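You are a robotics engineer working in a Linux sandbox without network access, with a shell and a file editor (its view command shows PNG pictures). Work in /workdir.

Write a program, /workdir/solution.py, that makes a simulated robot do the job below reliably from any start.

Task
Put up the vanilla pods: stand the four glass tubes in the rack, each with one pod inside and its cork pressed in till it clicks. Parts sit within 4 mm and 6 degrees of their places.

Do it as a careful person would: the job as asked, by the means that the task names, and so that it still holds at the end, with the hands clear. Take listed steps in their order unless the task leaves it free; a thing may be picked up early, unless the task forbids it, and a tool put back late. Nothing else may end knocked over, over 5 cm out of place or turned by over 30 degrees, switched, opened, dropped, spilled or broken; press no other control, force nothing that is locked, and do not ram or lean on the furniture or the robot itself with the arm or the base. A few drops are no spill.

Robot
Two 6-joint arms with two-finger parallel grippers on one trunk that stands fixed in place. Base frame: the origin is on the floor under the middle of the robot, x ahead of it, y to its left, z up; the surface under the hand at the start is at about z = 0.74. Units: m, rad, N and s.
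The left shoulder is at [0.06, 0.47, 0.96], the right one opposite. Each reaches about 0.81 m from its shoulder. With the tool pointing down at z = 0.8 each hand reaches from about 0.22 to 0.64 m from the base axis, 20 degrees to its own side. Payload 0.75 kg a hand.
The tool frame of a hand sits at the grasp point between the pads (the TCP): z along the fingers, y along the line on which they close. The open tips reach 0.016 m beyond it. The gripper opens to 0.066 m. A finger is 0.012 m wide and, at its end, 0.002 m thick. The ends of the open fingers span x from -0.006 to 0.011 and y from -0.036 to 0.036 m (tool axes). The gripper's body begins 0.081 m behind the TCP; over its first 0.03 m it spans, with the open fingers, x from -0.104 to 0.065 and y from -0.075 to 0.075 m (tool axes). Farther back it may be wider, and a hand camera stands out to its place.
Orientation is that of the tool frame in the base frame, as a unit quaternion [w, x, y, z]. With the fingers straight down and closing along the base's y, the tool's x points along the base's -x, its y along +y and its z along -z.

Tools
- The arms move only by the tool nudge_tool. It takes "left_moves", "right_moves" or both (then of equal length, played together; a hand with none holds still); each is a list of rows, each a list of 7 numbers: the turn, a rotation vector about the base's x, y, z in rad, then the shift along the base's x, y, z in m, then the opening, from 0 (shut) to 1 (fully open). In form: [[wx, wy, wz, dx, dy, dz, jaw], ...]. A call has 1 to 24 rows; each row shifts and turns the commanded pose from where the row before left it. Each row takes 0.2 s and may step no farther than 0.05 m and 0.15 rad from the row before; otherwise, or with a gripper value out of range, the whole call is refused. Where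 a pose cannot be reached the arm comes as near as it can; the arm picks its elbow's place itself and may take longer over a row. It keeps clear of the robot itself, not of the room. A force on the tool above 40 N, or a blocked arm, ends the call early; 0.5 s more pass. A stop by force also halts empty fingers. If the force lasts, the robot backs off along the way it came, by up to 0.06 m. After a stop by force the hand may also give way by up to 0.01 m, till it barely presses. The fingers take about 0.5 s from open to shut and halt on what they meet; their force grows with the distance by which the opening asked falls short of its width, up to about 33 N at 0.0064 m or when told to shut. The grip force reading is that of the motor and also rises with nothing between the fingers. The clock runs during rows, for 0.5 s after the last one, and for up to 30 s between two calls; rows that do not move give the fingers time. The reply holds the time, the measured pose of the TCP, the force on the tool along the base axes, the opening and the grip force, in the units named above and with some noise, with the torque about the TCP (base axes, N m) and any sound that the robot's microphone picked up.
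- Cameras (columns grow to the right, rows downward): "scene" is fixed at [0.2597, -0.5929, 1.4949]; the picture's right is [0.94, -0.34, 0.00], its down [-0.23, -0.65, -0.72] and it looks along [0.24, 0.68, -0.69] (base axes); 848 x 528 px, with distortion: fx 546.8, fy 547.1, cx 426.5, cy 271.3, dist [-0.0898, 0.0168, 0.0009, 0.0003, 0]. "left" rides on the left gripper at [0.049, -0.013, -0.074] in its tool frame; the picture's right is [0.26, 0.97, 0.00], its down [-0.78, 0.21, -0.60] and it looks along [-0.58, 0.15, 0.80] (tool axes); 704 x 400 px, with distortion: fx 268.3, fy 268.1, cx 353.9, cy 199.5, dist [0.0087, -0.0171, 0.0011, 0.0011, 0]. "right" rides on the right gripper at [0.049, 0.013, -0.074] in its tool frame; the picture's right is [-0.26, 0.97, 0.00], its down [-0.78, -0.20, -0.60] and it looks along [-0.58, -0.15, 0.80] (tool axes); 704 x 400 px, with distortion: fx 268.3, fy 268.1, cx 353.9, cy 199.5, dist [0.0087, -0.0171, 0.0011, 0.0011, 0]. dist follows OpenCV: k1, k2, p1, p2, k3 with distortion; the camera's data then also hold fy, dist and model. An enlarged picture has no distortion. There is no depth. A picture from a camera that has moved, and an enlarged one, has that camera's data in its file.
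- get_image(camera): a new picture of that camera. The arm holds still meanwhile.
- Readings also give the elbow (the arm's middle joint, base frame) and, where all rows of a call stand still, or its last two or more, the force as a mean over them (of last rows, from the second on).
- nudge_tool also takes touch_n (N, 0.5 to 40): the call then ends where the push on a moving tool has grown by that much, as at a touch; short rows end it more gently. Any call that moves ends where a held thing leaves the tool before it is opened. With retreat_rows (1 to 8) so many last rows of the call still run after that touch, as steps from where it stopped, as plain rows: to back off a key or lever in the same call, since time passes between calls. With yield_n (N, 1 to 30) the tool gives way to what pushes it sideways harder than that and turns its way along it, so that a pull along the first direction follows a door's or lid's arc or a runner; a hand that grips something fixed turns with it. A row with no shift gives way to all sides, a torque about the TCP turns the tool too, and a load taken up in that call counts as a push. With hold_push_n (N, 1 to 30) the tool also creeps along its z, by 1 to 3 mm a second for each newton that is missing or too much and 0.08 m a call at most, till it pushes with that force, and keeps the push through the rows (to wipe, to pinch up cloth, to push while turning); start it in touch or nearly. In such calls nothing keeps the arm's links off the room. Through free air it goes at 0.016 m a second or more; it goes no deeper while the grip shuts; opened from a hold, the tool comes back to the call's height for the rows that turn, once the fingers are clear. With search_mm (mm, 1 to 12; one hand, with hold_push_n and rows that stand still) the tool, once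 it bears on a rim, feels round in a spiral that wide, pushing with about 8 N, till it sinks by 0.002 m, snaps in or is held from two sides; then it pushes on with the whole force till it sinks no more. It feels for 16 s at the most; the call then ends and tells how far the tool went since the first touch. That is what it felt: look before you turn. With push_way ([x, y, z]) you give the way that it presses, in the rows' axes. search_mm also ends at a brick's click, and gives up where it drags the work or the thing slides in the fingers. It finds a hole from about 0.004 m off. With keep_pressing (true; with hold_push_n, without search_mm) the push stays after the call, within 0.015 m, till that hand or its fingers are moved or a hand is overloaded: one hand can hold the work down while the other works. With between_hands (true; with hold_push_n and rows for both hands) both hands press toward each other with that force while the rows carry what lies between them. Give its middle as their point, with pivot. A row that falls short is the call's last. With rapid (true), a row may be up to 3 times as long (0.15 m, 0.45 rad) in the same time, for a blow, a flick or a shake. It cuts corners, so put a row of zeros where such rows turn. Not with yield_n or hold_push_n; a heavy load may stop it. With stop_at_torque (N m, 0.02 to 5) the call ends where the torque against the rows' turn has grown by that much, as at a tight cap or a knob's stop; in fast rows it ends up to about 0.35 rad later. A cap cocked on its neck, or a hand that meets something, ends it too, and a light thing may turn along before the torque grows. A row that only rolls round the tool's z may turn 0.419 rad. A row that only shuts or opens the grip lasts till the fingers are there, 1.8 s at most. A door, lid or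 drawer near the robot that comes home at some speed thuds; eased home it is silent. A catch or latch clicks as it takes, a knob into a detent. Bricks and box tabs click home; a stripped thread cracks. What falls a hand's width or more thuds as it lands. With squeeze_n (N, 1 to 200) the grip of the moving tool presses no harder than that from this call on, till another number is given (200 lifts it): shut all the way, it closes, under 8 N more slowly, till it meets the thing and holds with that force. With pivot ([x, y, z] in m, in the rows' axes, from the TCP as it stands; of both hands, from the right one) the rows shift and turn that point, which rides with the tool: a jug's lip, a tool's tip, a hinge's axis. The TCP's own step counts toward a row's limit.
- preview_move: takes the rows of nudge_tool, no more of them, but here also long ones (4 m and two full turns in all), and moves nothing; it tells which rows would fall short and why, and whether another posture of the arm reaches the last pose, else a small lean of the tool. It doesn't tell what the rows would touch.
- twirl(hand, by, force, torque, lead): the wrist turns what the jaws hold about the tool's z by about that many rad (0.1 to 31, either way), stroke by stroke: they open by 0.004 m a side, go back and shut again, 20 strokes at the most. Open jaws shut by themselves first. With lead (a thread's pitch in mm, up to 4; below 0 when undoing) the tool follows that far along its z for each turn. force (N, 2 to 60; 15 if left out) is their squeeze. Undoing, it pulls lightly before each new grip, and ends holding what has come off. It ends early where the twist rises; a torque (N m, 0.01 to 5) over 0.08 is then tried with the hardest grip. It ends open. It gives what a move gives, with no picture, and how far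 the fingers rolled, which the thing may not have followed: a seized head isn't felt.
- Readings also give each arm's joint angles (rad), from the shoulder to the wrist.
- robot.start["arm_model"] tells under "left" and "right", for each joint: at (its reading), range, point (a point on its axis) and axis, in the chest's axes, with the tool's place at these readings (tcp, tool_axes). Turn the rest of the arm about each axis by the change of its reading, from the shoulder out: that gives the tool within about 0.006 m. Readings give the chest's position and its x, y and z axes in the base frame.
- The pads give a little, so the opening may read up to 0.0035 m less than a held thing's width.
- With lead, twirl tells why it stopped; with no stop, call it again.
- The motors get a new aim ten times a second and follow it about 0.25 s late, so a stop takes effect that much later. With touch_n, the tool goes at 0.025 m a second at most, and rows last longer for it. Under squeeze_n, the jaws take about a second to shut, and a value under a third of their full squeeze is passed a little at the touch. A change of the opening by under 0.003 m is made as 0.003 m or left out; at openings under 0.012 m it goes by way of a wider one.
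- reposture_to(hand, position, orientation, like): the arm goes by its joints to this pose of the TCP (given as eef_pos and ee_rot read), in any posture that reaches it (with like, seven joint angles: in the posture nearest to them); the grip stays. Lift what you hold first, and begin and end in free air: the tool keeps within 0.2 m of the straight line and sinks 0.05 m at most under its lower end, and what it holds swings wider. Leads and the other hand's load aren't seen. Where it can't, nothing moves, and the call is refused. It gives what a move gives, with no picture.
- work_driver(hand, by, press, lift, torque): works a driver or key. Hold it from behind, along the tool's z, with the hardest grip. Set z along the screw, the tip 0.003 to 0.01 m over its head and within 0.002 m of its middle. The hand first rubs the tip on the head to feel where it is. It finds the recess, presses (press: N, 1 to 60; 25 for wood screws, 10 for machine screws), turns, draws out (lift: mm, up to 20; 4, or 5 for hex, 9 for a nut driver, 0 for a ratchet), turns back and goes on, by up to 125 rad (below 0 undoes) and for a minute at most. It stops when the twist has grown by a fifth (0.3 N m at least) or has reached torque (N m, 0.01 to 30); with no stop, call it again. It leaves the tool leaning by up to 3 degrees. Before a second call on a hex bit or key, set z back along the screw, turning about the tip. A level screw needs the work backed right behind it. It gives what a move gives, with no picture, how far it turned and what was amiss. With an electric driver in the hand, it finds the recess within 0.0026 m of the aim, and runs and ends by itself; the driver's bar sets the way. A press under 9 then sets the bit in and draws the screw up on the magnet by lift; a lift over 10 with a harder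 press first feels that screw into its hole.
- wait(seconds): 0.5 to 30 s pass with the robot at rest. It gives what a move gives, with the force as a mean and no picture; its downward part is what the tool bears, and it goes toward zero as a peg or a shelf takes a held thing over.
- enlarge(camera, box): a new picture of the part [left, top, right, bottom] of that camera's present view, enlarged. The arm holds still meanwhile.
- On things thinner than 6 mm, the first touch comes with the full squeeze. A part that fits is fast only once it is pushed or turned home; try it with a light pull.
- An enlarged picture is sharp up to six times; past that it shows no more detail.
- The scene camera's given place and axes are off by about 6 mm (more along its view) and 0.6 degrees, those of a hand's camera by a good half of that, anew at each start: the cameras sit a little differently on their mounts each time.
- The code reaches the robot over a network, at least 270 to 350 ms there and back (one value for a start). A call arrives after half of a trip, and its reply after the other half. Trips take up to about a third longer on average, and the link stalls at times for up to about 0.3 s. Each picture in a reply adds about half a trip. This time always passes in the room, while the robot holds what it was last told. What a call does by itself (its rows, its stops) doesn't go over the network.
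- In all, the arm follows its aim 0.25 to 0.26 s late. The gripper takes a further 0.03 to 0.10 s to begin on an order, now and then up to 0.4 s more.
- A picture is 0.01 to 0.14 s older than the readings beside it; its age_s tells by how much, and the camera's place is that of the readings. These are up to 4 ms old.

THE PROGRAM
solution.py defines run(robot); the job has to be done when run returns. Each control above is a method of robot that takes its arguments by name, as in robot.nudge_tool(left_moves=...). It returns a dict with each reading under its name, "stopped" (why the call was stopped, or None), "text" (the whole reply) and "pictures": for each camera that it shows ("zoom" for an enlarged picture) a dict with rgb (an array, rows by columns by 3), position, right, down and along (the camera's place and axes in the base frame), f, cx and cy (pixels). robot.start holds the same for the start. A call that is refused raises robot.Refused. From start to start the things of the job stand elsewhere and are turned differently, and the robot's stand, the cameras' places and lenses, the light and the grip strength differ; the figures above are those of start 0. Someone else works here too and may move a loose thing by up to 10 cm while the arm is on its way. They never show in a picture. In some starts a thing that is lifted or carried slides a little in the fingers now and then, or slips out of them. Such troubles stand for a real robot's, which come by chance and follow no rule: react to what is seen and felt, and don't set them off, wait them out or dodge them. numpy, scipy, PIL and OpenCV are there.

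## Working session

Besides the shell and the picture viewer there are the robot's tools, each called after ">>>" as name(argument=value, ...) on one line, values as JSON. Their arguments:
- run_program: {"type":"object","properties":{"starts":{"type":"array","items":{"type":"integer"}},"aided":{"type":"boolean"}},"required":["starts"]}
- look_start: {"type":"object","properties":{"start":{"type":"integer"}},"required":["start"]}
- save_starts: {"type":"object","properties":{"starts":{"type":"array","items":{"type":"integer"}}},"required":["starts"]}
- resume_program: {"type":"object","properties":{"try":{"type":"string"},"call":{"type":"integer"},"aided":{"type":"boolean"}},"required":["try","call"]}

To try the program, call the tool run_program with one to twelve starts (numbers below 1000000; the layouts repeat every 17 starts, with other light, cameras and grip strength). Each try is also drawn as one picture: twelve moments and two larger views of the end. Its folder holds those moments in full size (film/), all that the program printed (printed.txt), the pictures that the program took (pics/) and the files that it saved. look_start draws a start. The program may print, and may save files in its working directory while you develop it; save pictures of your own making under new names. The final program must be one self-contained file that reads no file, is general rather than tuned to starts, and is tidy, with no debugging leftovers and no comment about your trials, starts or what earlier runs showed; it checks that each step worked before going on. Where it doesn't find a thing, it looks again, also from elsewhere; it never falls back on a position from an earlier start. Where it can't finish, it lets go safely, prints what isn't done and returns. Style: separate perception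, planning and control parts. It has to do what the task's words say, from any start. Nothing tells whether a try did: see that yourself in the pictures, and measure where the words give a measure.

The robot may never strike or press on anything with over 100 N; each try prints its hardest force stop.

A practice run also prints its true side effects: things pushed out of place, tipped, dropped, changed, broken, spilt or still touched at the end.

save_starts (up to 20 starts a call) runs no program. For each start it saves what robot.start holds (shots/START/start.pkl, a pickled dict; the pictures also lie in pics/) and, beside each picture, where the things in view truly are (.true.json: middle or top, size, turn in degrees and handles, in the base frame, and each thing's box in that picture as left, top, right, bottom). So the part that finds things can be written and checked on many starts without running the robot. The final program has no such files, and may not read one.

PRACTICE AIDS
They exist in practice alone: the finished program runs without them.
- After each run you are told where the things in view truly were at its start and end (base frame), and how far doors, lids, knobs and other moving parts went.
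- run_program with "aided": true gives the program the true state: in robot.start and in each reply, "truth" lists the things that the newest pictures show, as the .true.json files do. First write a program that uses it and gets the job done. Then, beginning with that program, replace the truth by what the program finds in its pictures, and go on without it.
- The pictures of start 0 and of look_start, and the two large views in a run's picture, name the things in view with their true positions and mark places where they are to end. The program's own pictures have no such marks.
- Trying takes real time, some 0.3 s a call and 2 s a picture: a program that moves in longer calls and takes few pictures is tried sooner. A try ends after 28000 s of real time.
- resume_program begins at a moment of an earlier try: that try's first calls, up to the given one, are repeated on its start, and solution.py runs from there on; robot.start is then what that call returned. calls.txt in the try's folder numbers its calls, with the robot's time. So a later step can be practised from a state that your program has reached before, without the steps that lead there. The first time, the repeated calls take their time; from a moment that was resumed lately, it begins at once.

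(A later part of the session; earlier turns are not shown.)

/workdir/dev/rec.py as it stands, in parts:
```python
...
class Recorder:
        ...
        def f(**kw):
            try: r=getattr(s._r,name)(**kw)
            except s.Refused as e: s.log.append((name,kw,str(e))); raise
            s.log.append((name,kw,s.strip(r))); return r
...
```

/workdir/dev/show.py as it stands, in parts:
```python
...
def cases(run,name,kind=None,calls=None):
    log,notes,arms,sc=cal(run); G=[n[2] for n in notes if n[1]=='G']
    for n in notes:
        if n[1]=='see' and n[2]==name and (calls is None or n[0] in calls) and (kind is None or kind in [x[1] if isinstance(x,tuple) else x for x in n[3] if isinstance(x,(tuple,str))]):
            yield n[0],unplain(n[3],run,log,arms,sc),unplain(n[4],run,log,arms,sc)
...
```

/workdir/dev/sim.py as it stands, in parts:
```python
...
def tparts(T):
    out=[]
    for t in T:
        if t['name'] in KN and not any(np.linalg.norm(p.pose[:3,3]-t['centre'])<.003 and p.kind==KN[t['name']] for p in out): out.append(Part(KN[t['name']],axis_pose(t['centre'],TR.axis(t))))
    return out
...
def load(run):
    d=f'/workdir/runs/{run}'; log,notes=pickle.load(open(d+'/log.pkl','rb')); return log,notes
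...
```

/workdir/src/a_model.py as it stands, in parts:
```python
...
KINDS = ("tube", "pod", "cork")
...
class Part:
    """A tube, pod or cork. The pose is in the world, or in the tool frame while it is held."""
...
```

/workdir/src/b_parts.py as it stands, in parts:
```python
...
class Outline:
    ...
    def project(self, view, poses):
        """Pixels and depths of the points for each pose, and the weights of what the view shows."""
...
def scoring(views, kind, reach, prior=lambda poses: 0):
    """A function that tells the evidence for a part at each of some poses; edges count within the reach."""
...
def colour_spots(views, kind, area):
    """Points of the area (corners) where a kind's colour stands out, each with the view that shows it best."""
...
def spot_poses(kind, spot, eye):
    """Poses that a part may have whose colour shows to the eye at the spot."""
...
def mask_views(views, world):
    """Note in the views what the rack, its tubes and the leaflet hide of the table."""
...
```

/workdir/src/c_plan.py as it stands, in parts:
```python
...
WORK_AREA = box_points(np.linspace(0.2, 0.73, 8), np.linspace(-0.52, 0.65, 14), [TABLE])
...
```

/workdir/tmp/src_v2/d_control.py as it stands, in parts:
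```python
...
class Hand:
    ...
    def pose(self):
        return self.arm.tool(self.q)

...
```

View /workdir/tmp/a.png

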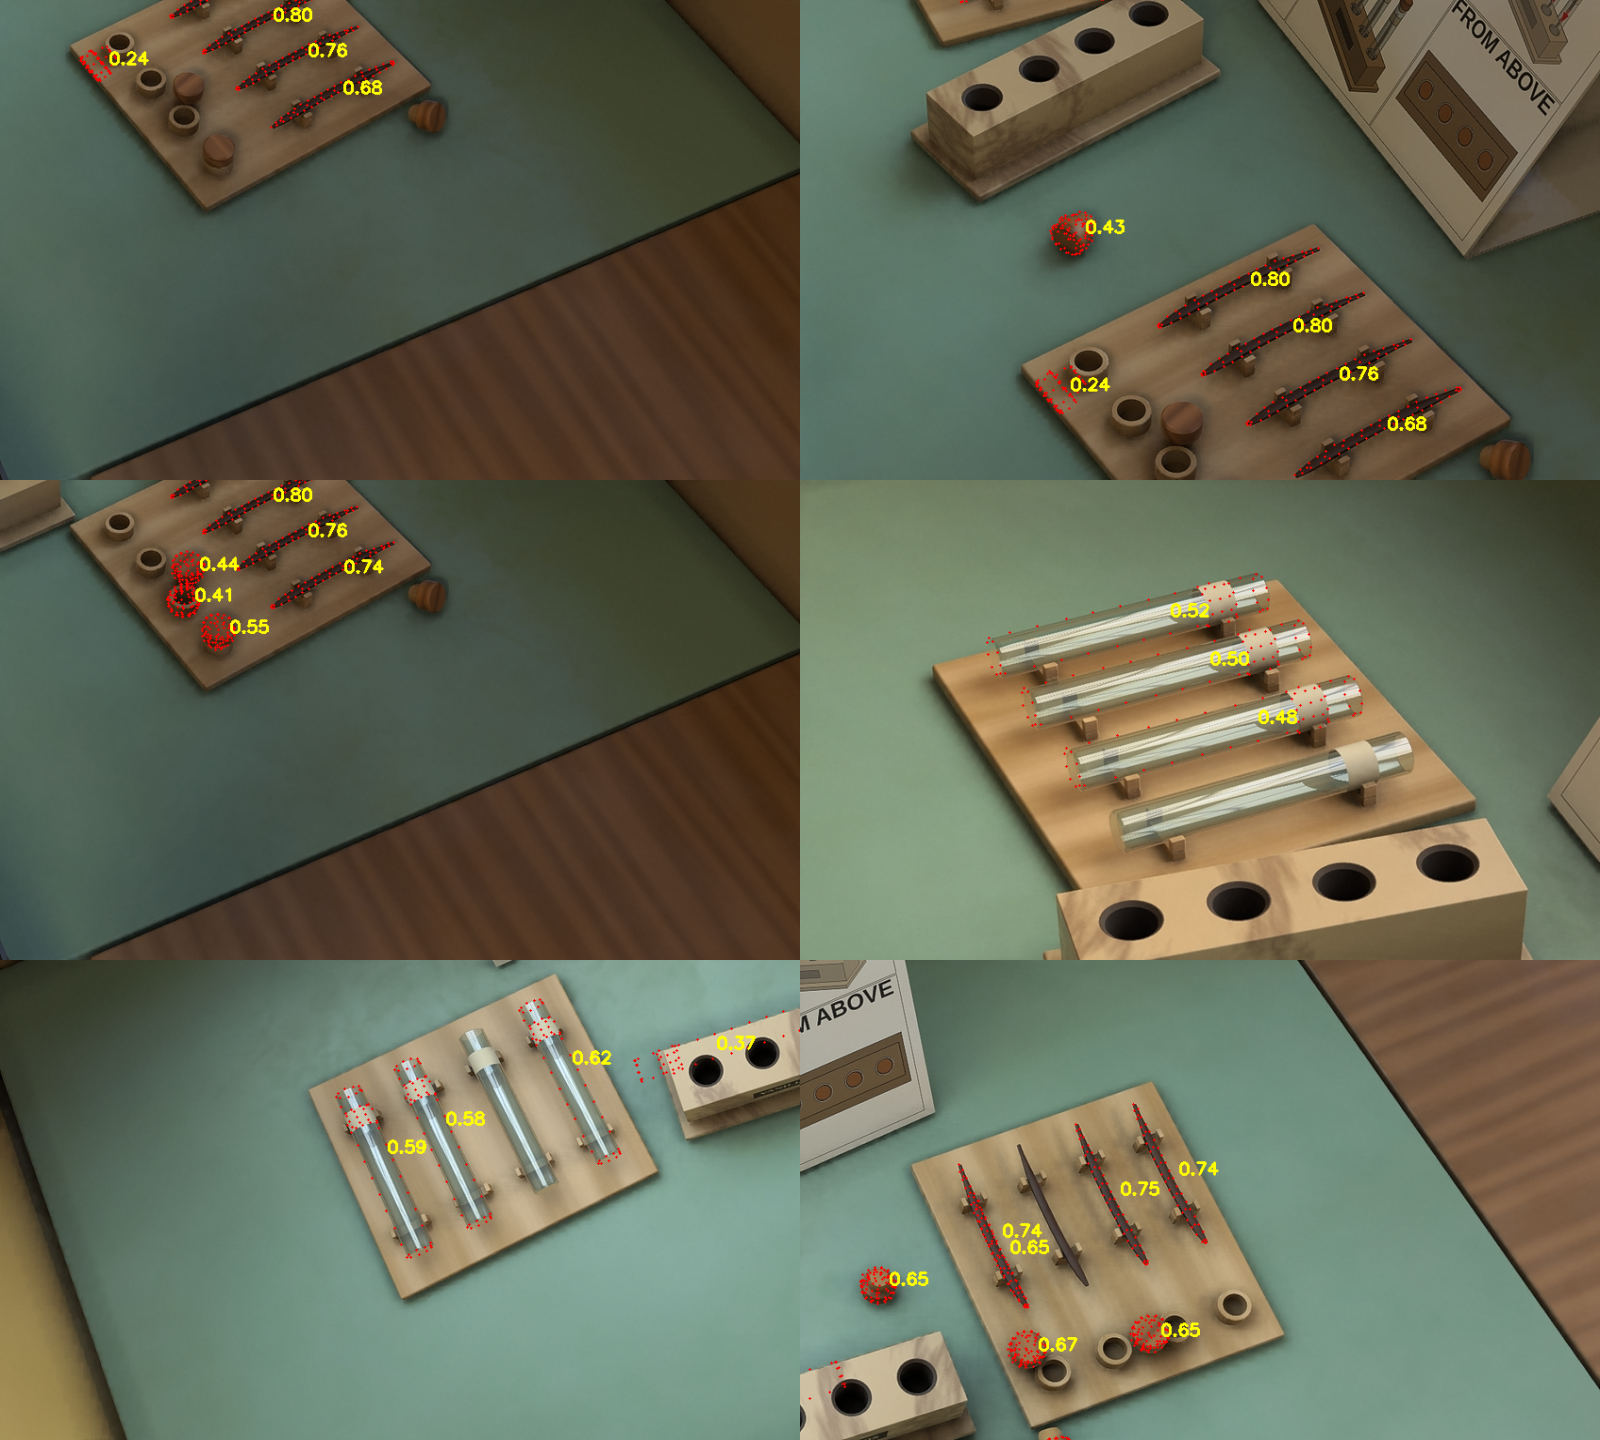

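```bash
cd /workdir/dev; cat > t50.py <<'E'
from show import *
def truths(run,vs):
    log,notes=load(run); G=[n[2] for n in notes if n[1]=='G'][0]
    return [Part(p.kind,G@p.pose) for p in tparts([t for v in vs for t in v.truth or []])]
if __name__=='__main__':
  for run,c in (('018_start14',70),('017_start0',69),('017_start12',68)):
    for c,a,r in cases(run,'update_world',calls=[c]):
        w,vs,h=a; mask_views(vs,w); T=truths(run,vs)
        for kind in KINDS:
            sp=colour_spots(vs,kind,WORK_AREA); R=[]
            for s,v in sp:
                P=spot_poses(kind,s,v.pose[:3,3]); val=scoring([v],kind,.0016)(P); R.append((val.max(),P[val.argmax()],v))
            order=np.argsort([-r[0] for r in R]); out=[]
            for k in order:
                v=R[k][2]; f=lambda P:v.project(P[None,:3,3])[0][0]; d=[np.linalg.norm(f(t.pose)-f(R[k][1]))/v.focal*.9 if t.kind==kind else 9 for t in T]
                out.append('%s%.0f[%d]'%('#%d:'%np.argmin(d) if min(d)<(.012 if kind=='cork' else .03) else '',R[k][0],k))
            print(run,kind,len(sp),' '.join(out[:24]))
E
python t50.py
```

```text
018_start14 tube 40 #3:8[3] #2:3[2] #0:3[9] #1:3[1] #0:2[0] #2:1[33] 1[39] 1[17] #3:0[6] #1:0[16] 0[34] -0[38] -0[32] #1:-0[8] #2:-1[5] #2:-1[25] #2:-1[12] #2:-1[22] #1:-1[26] #2:-2[27] #3:-2[14] #1:-2[10] #0:-2[18] #2:-2[7]
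018_start14 pod 40 #4:17[1] #6:17[11] #5:17[12] #5:16[20] #4:13[35] #4:13[2] #5:12[4] #5:11[5] #7:11[15] #4:11[0] #6:11[8] #6:11[37] #6:10[24] #5:10[3] 10[25] #7:10[13] #6:10[7] #7:10[19] #7:9[14] 7[36] 7[26] 7[38] 7[30] 7[27]
018_start14 cork 40 #8:9[21] 4[18] 4[0] 4[7] 3[11] 3[13] 3[6] 3[4] 3[1] 3[9] 3[30] 3[37] 3[10] 3[28] 3[15] 3[29] 3[26] 2[25] 2[2] 2[3] 2[38] 2[34] 2[39] 2[31]
017_start0 tube 40 #1:9[6] #0:9[4] #2:7[5] 6[1] 4[12] 4[13] 4[11] 4[14] 3[3] 3[16] #3:3[7] #0:2[2] 2[17] 2[0] #1:1[31] #1:1[8] 1[37] #0:1[21] #0:0[18] #3:0[22] #2:0[9] #1:-0[20] #3:-0[10] -0[24]
017_start0 pod 40 #5:22[13] #4:20[7] #5:19[6] #6:16[21] #7:14[4] #6:14[12] #7:14[19] #6:13[18] #7:13[15] #6:12[17] #7:12[8] #4:12[16] #4:12[14] #5:12[10] #7:12[3] #5:11[20] 8[38] 8[2] 5[0] 5[11] 4[33] #5:4[5] #6:3[1] 3[39]
017_start0 cork 40 #11:11[3] #8:9[0] #9:9[10] #10:9[1] 5[31] 5[23] 2[2] 2[12] 2[4] 2[6] 2[25] 1[15] 1[11] 1[8] 1[27] 1[7] 1[20] 0[14] 0[26] 0[34] 0[9] 0[21] 0[24] 0[5]
017_start12 tube 40 #0:12[1] 7[36] #1:7[0] 7[4] 7[14] #3:6[2] #3:5[13] 5[11] 4[35] 4[27] 3[29] 3[34] #2:3[3] #3:2[28] 2[30] 2[38] 2[39] 2[23] 2[31] 2[32] 1[12] #2:1[25] 1[19] #3:0[16]
017_start12 pod 40 #6:16[1] #4:15[15] #6:15[7] #4:14[16] #7:13[14] 12[21] 12[23] #4:12[12] #6:12[5] #4:12[13] 12[28] 12[26] 12[22] 12[32] #5:11[6] 11[29] 11[30] #7:11[0] 11[25] #4:11[10] 10[27] 10[31] 10[9] #7:10[11]
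017_start12 cork 40 #10:12[0] #8:12[1] #9:10[9] #11:6[2] 6[16] 4[6] 4[10] 4[4] 4[3] 4[20] 4[17] 3[31] 2[5] 2[22] 2[8] 2[32] 2[11] 2[24] 2[7] 1[13] 1[12] 1[35] 1[18] 1[25]
```

```bash
cd /workdir; wc -l src/*.py; cat dev/build.sh; ls dev runs | head -120
```

```text
   281 src/a_model.py
   411 src/b_parts.py
   337 src/b_see.py
   513 src/c_plan.py
   215 src/d_control.py
   414 src/e_job.py
  2171 total
#!/bin/bash
cd /workdir/src; cat a_model.py b_see.py b_parts.py c_plan.py d_control.py $(ls e_job.py 2>/dev/null) > ../solution.py
for f in "$@"; do cat ../dev/$f.py >> ../solution.py; done
python -c "import ast;ast.parse(open('../solution.py').read())"; wc -l ../solution.py
dev:
aid.py
ba.py
brief.sh
build.sh
calib.py
design.py
ed.py
exp1.py
exp2.py
exp3.py
exp4.py
kin.py
mkres.py
rec.py
res.py
show.py
sim.py
spy.py
t1.py
t10.py
t11.py
t12.py
t13.py
t14.py
t15.py
t16.py
t17.py
t18.py
t19.py
t2.py
t20.py
t21.py
t22.py
t23.py
t24.py
t25.py
t26.py
t27.py
t28.py
t29.py
t3.py
t30.py
t31.py
t32.py
t33.py
t34.py
t35.py
t36.py
t37.py
t38.py
t39.py
t4.py
t40.py
t41.py
t42.py
t43.py
t44.py
t45.py
t46.py
t47.py
t48.py
t49.py
t5.py
t50.py
t6.py
t7.py
t8.py
t9.py
truth.py
util.py
x1.py
x2.py

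runs:
002_start1
003_start12
004_start12
005_start12
005_start3
005_start6
005_start9
006_start13
006_start6
007_start1
007_start15
007_start6
009_start1
010_start0
010_start1004
010_start11
010_start12
010_start14
010_start2
010_start4
010_start7
010_start8
010_start9
011_start12
011_start7
012_start0
012_start9
013_start9
014_start9
015_start9
016_start0
016_start11
016_start12
016_start3
017_start0
017_start12
017_start9
018_start11
018_start14
018_start5
```

```bash
cd /workdir; cat src/a_model.py
```

```text
"""Put up the vanilla pods: tubes into the rack, a pod into each tube, a cork on top.

The program has five parts: models (shapes and kinematics), perception (pictures
to poses), planning (poses to paths), control (paths to robot calls) and the job.
All poses are 4 x 4 matrices in one world frame, whose plane z = TABLE is the
table top. The z axis of a part points the way that is up once it is in place.
"""
import collections
import contextlib
import functools
import itertools
from dataclasses import dataclass, field

import cv2
import numpy as np
from scipy.spatial.transform import Rotation

# =============================================================================
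# Models: dimensions, frames, kinematics
# =============================================================================

KINDS = ("tube", "pod", "cork")
TABLE = 0.74
BOARD_TOP = TABLE + 0.008
RACK_TOP = TABLE + 0.058
BOARD_HALF = {"tube board": (0.110, 0.125), "pod board": (0.125, 0.110)}
RACK_FOOT_HALF = (0.115, 0.045)
RACK_BLOCK_HALF = (0.107, 0.030)
HOLES = (np.arange(4) - 1.5) * 0.052
RINGS = np.column_stack([np.full(4, -0.09), HOLES, np.zeros(4)])  # on the pod board, for the corks
HOLE_RADIUS = 0.0148
HOLE_FLOOR = TABLE + 0.0175
LENGTH = {"tube": 0.165, "pod": 0.136, "cork": 0.026}
RADIUS = {"tube": 0.012, "pod": 0.004, "cork": 0.014}
LABEL = (0.0435, 0.0615)
PLUG_RADIUS = 0.009
POD_BOW = 0.0035
POD_PROFILE = ((-0.068, -0.058, -0.045, 0.035, 0.045, 0.055, 0.068),    # heights
               (0.0013, 0.0029, 0.0033, 0.0033, 0.0023, 0.0016, 0.0013))  # radii
MOUTH = HOLE_FLOOR + LENGTH["tube"]
SEAT = {"tube": HOLE_FLOOR + LENGTH["tube"] / 2,
        "pod": HOLE_FLOOR + 0.002 + LENGTH["pod"] / 2,
        "cork": MOUTH + 0.0015}

SIDES = {"left": -1, "right": 1}
UPPER_ARM, FOREARM, HAND_LENGTH = np.hypot(0.3, 0.06), 0.3, 0.1995
ELBOW_BEND = np.arctan2(0.06, 0.3)
# Used joint ranges: they keep off the stops, the stretched elbow and the straight wrist.
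JOINT_LOW = np.array([-1.9, -1.6, 0.48, -2.88, 0.30, -2.88])
JOINT_HIGH = np.array([1.9, 1.195, 2.90, 2.88, 2.05, 2.88])
FULL_OPENING = 0.066
PAD_X = 0.003
FINGERTIP = np.array([PAD_X, 0.0, 0.016])
UP = np.array([0.0, 0.0, 1.0])
SPINS = np.radians(np.arange(0, 360, 7.5))


def unit(v):
    return v / np.maximum(np.linalg.norm(v, axis=-1, keepdims=True), 1e-12)


def turn(axis, angle):
    """Poses that turn by the angles about the coordinate axis 0, 1 or 2."""
    angle = np.asarray(angle, float)
    pose = np.tile(np.eye(4), angle.shape + (1, 1))
    i, j = (axis + 1) % 3, (axis + 2) % 3
    pose[..., i, i] = pose[..., j, j] = np.cos(angle)
    pose[..., j, i] = np.sin(angle)
    pose[..., i, j] = -np.sin(angle)
    return pose


def shift(vector):
    vector = np.asarray(vector, float)
    pose = np.tile(np.eye(4), vector.shape[:-1] + (1, 1))
    pose[..., :3, 3] = vector
    return pose


def twist(values):
    """Poses from rows of a shift and a rotation vector."""
    values = np.asarray(values, float)
    pose = shift(values[..., :3])
    pose[..., :3, :3] = Rotation.from_rotvec(values[..., 3:]).as_matrix()
    return pose


def flat_pose(x, y, yaw):
    return shift(np.stack(np.broadcast_arrays(x, y, 0.0), -1)) @ turn(2, yaw)


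def axis_pose(origin, axis):
    """Poses with the given z axis and a level y axis."""
    axis = unit(np.asarray(axis, float))
    return (shift(origin) @ turn(2, np.arctan2(axis[..., 1], axis[..., 0]))
            @ turn(1, np.arccos(np.clip(axis[..., 2], -1, 1))))


def inverse(pose):
    return np.linalg.inv(pose)


def carry(pose, points):
    """Points [n, 3] given in the poses [..., 4, 4], as [..., n, 3]."""
    return points @ np.swapaxes(pose[..., :3, :3], -1, -2) + pose[..., None, :3, 3]


def turn_between(a, b):
    """Rotation vector, in world axes, that takes pose a to pose b."""
    return Rotation.from_matrix(b[..., :3, :3] @ np.swapaxes(a[..., :3, :3], -1, -2)).as_rotvec()


def distance(a, b):
    return float(np.linalg.norm(a[:3, 3] - b[:3, 3]))


def least_motion(pose, goal):
    """The motion that gives a pose the origin and the z axis of a goal, with the least turn."""
    normal = np.cross(pose[:3, 2], goal[:3, 2])
    angle = np.arctan2(np.linalg.norm(normal), pose[:3, 2] @ goal[:3, 2])
    return twist(np.r_[goal[:3, 3], angle * unit(normal)]) @ shift(-pose[:3, 3])


def grid(*axes):
    """All combinations of the values, as one column per argument."""
    return [column.ravel() for column in np.meshgrid(*axes, indexing="ij")]


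def box_points(xs, ys, zs):
    return np.stack(grid(xs, ys, zs), -1)


def spine(kind, count):
    """Points along a part's axis, from end to end."""
    return np.linspace(-0.5, 0.5, count)[:, None] * LENGTH[kind] * UP


def pod_bow(heights):
    """How far a pod's spine lies off its axis, along its y."""
    return POD_BOW * (0.5 - (2 * heights / LENGTH["pod"]) ** 2)


def finger_slice(side, opening, z):
    """Corners of a finger's cross-section at the height z of the tool frame."""
    levels = [-0.078, -0.06, -0.05, -0.04, 0.016]
    low = np.interp(z, levels, [-0.028, -0.028, -0.028, -0.025, -0.002])
    high = np.interp(z, levels, [0.022, 0.025, 0.026, 0.022, 0.008])
    thick = np.interp(z, levels, [0.026, 0.027, 0.026, 0.023, 0.002])
    return box_points([low, (low + high) / 2, high], side * (opening / 2 + np.array([0, thick])), [z])


def hand_pieces(opening):
    """The hand as point sets in the tool frame: fingers, rail, both cameras, motor."""
    levels = [0.016, 0.008, 0.0, -0.01, -0.024, -0.04, -0.052, -0.078]
    fingers = [np.vstack([finger_slice(side, opening, z) for z in levels]) for side in (-1, 1)]
    return fingers + [
        box_points([-0.03, 0.0, 0.026], np.linspace(-0.078, 0.078, 9), [-0.078, -0.108]),
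        box_points([0.035, 0.05, 0.066], [-0.024, 0.0, 0.024], [-0.076, -0.1]),
        box_points([-0.05, -0.075, -0.1, -0.122], [-0.024, 0.0, 0.024], [-0.096, -0.12, -0.145]),
        box_points([-0.032, 0.0, 0.03], [-0.025, 0.025], [-0.12, -0.15, -0.18])]


class Arm:
    """Kinematics of one arm. Joint angles are as read; poses are corrected by `errors`."""

    ERROR_SPREAD = [0.01] * 3 + [0.04] * 3 + [0.004] * 3 + [0.003] * 3 + [0.006] * 3

    def __init__(self, name):
        self.name, self.side = name, SIDES[name]
        self.shoulder = np.array([0.06, -0.47 * self.side, 0.96])
        self.errors = np.zeros(15)  # joint offsets, shift of the base, twist of the camera
        self.mount = np.eye(4)      # nominal pose of the camera in the tool frame
        self.cast = np.zeros(3)     # of the camera's colours

    def links(self, q):
        """Nominal poses of the elbow, the wrist and the tool."""
        upper = shift(self.shoulder) @ turn(2, self.side * q[..., 0]) @ turn(1, q[..., 1] + ELBOW_BEND)
        elbow = upper @ shift(UPPER_ARM * UP) @ turn(1, q[..., 2] - ELBOW_BEND)
        wrist = elbow @ shift(FOREARM * UP) @ turn(2, self.side * q[..., 3])
        tool = wrist @ turn(1, q[..., 4]) @ turn(2, self.side * q[..., 5]) @ shift(HAND_LENGTH * UP)
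        return elbow, wrist, tool

    def nominal(self, q):
        return self.links(q)[2]

    def tool(self, q):
        return shift(self.errors[6:9]) @ self.nominal(q + self.errors[:6])

    def slopes(self, q, point):
        """Jacobian of a point of the tool frame: its shift and turn for each joint."""
        now, moved = self.tool(q), self.tool(q + 1e-5 * np.eye(6))
        return 1e5 * np.hstack([(carry(moved, point[None]) - carry(now, point[None]))[:, 0],
                                turn_between(now, moved)]).T

    def camera_in_tool(self):
        return self.mount @ twist(self.errors[9:])

    def corrected(self, reported, q):
        """True pose of the hand's camera, from the reported one."""
        return self.tool(q) @ inverse(self.nominal(q)) @ reported @ twist(self.errors[9:])

    def pieces(self, q, opening):
        """The arm as convex point sets in the world."""
        tool, bones = self.tool(q), self.bones(q)
        fingers = hand_pieces(opening)
        hand = [finger[6 * k:6 * k + 12] for finger in fingers[:2] for k in range(7)] + fingers[2:]
        joints = [a + share * (b - a) for a, b in zip(bones, bones[1:]) for share in (0, 0.33, 0.67)] + [bones[-1]]
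        radii = (0.045, 0.05, 0.062, 0.07, 0.045, 0.045, 0.045)
        balls = [joint + radius * unit(box_points(*[(-1, 0, 1)] * 3)) for joint, radius in zip(joints, radii)]
        return [carry(tool, piece) for piece in hand] + [np.vstack(pair) for pair in zip(balls, balls[1:])]

    def solve(self, pose):
        """Joint angles for tool poses; those out of reach come out beyond the joint ranges."""
        wrist = pose[..., :3, 3] - HAND_LENGTH * pose[..., :3, 2] - self.shoulder - self.errors[6:9]
        cosine = ((wrist ** 2).sum(-1) - UPPER_ARM ** 2 - FOREARM ** 2) / (2 * UPPER_ARM * FOREARM)
        bend = np.arccos(np.clip(cosine, -1, 1))
        yaw = np.arctan2(wrist[..., 1], wrist[..., 0])
        pitch = (np.arctan2(np.hypot(wrist[..., 0], wrist[..., 1]), wrist[..., 2])
                 - np.arctan2(FOREARM * np.sin(bend), UPPER_ARM + FOREARM * np.cos(bend)))
        rest = turn(1, -pitch - bend) @ turn(2, -yaw) @ pose
        return np.stack([self.side * yaw, pitch - ELBOW_BEND, bend + ELBOW_BEND,
                         self.side * np.arctan2(rest[..., 1, 2], rest[..., 0, 2]),
                         np.arccos(np.clip(rest[..., 2, 2], -1, 1)),
                         self.side * np.arctan2(rest[..., 2, 1], -rest[..., 2, 0])], -1) - self.errors[:6]

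    def bones(self, q):
        """Shoulder, elbow and wrist points [..., 3, 3]."""
        elbow, wrist, _ = self.links(q + self.errors[:6])
        shoulder = np.broadcast_to(self.shoulder, elbow.shape[:-2] + (3,))
        return np.stack([shoulder, elbow[..., :3, 3], wrist[..., :3, 3]], -2) + self.errors[6:9]


def joint_margin(q):
    return np.minimum(q - JOINT_LOW, JOINT_HIGH - q).min(-1)


@dataclass(eq=False)
class Part:
    """A tube, pod or cork. The pose is in the world, or in the tool frame while it is held."""
    kind: str
    pose: np.ndarray
    score: float = 0.0


def surround(part, margin):
    """Corners of a box round a part."""
    wide, long = RADIUS[part.kind] + margin, LENGTH[part.kind] / 2 + margin
    return carry(part.pose, box_points([-wide, wide], [-wide, wide], [-long, long]))


def foot(part):
    """The end of a part that enters first."""
    return carry(part.pose, spine(part.kind, 2))[0]


def within(part, area):
    """Whether a part lies over an area, which is given by points."""
    return ((area.min(0) < part.pose[:3, 3]) & (part.pose[:3, 3] < area.max(0)))[:2].all()


def end_distance(part, pose):
    """How far the ends of a part are from where they would be at another pose."""
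    ends = spine(part.kind, 2)
    return float(np.linalg.norm(carry(part.pose, ends) - carry(pose, ends), axis=1).max())


@dataclass
class World:
    """What is known of the table."""
    fixtures: dict = field(default_factory=dict)  # boards and rack: name -> (x, y, yaw)
    loose: list = field(default_factory=list)
    filled: list = field(default_factory=lambda: [set() for _ in HOLES])  # kinds in each hole, and "click"
    misses: list = field(default_factory=list)  # tool poses at which a part could not be taken

    def seat(self, kind, hole):
        """Pose of a part that is in place."""
        return flat_pose(*self.fixtures["rack"]) @ shift([HOLES[hole], 0, SEAT[kind]])

    def column(self, hole, heights):
        """Points above a hole."""
        return self.seat("tube", hole)[:3, 3] * [1, 1, 0] + np.outer(heights, UP)
```

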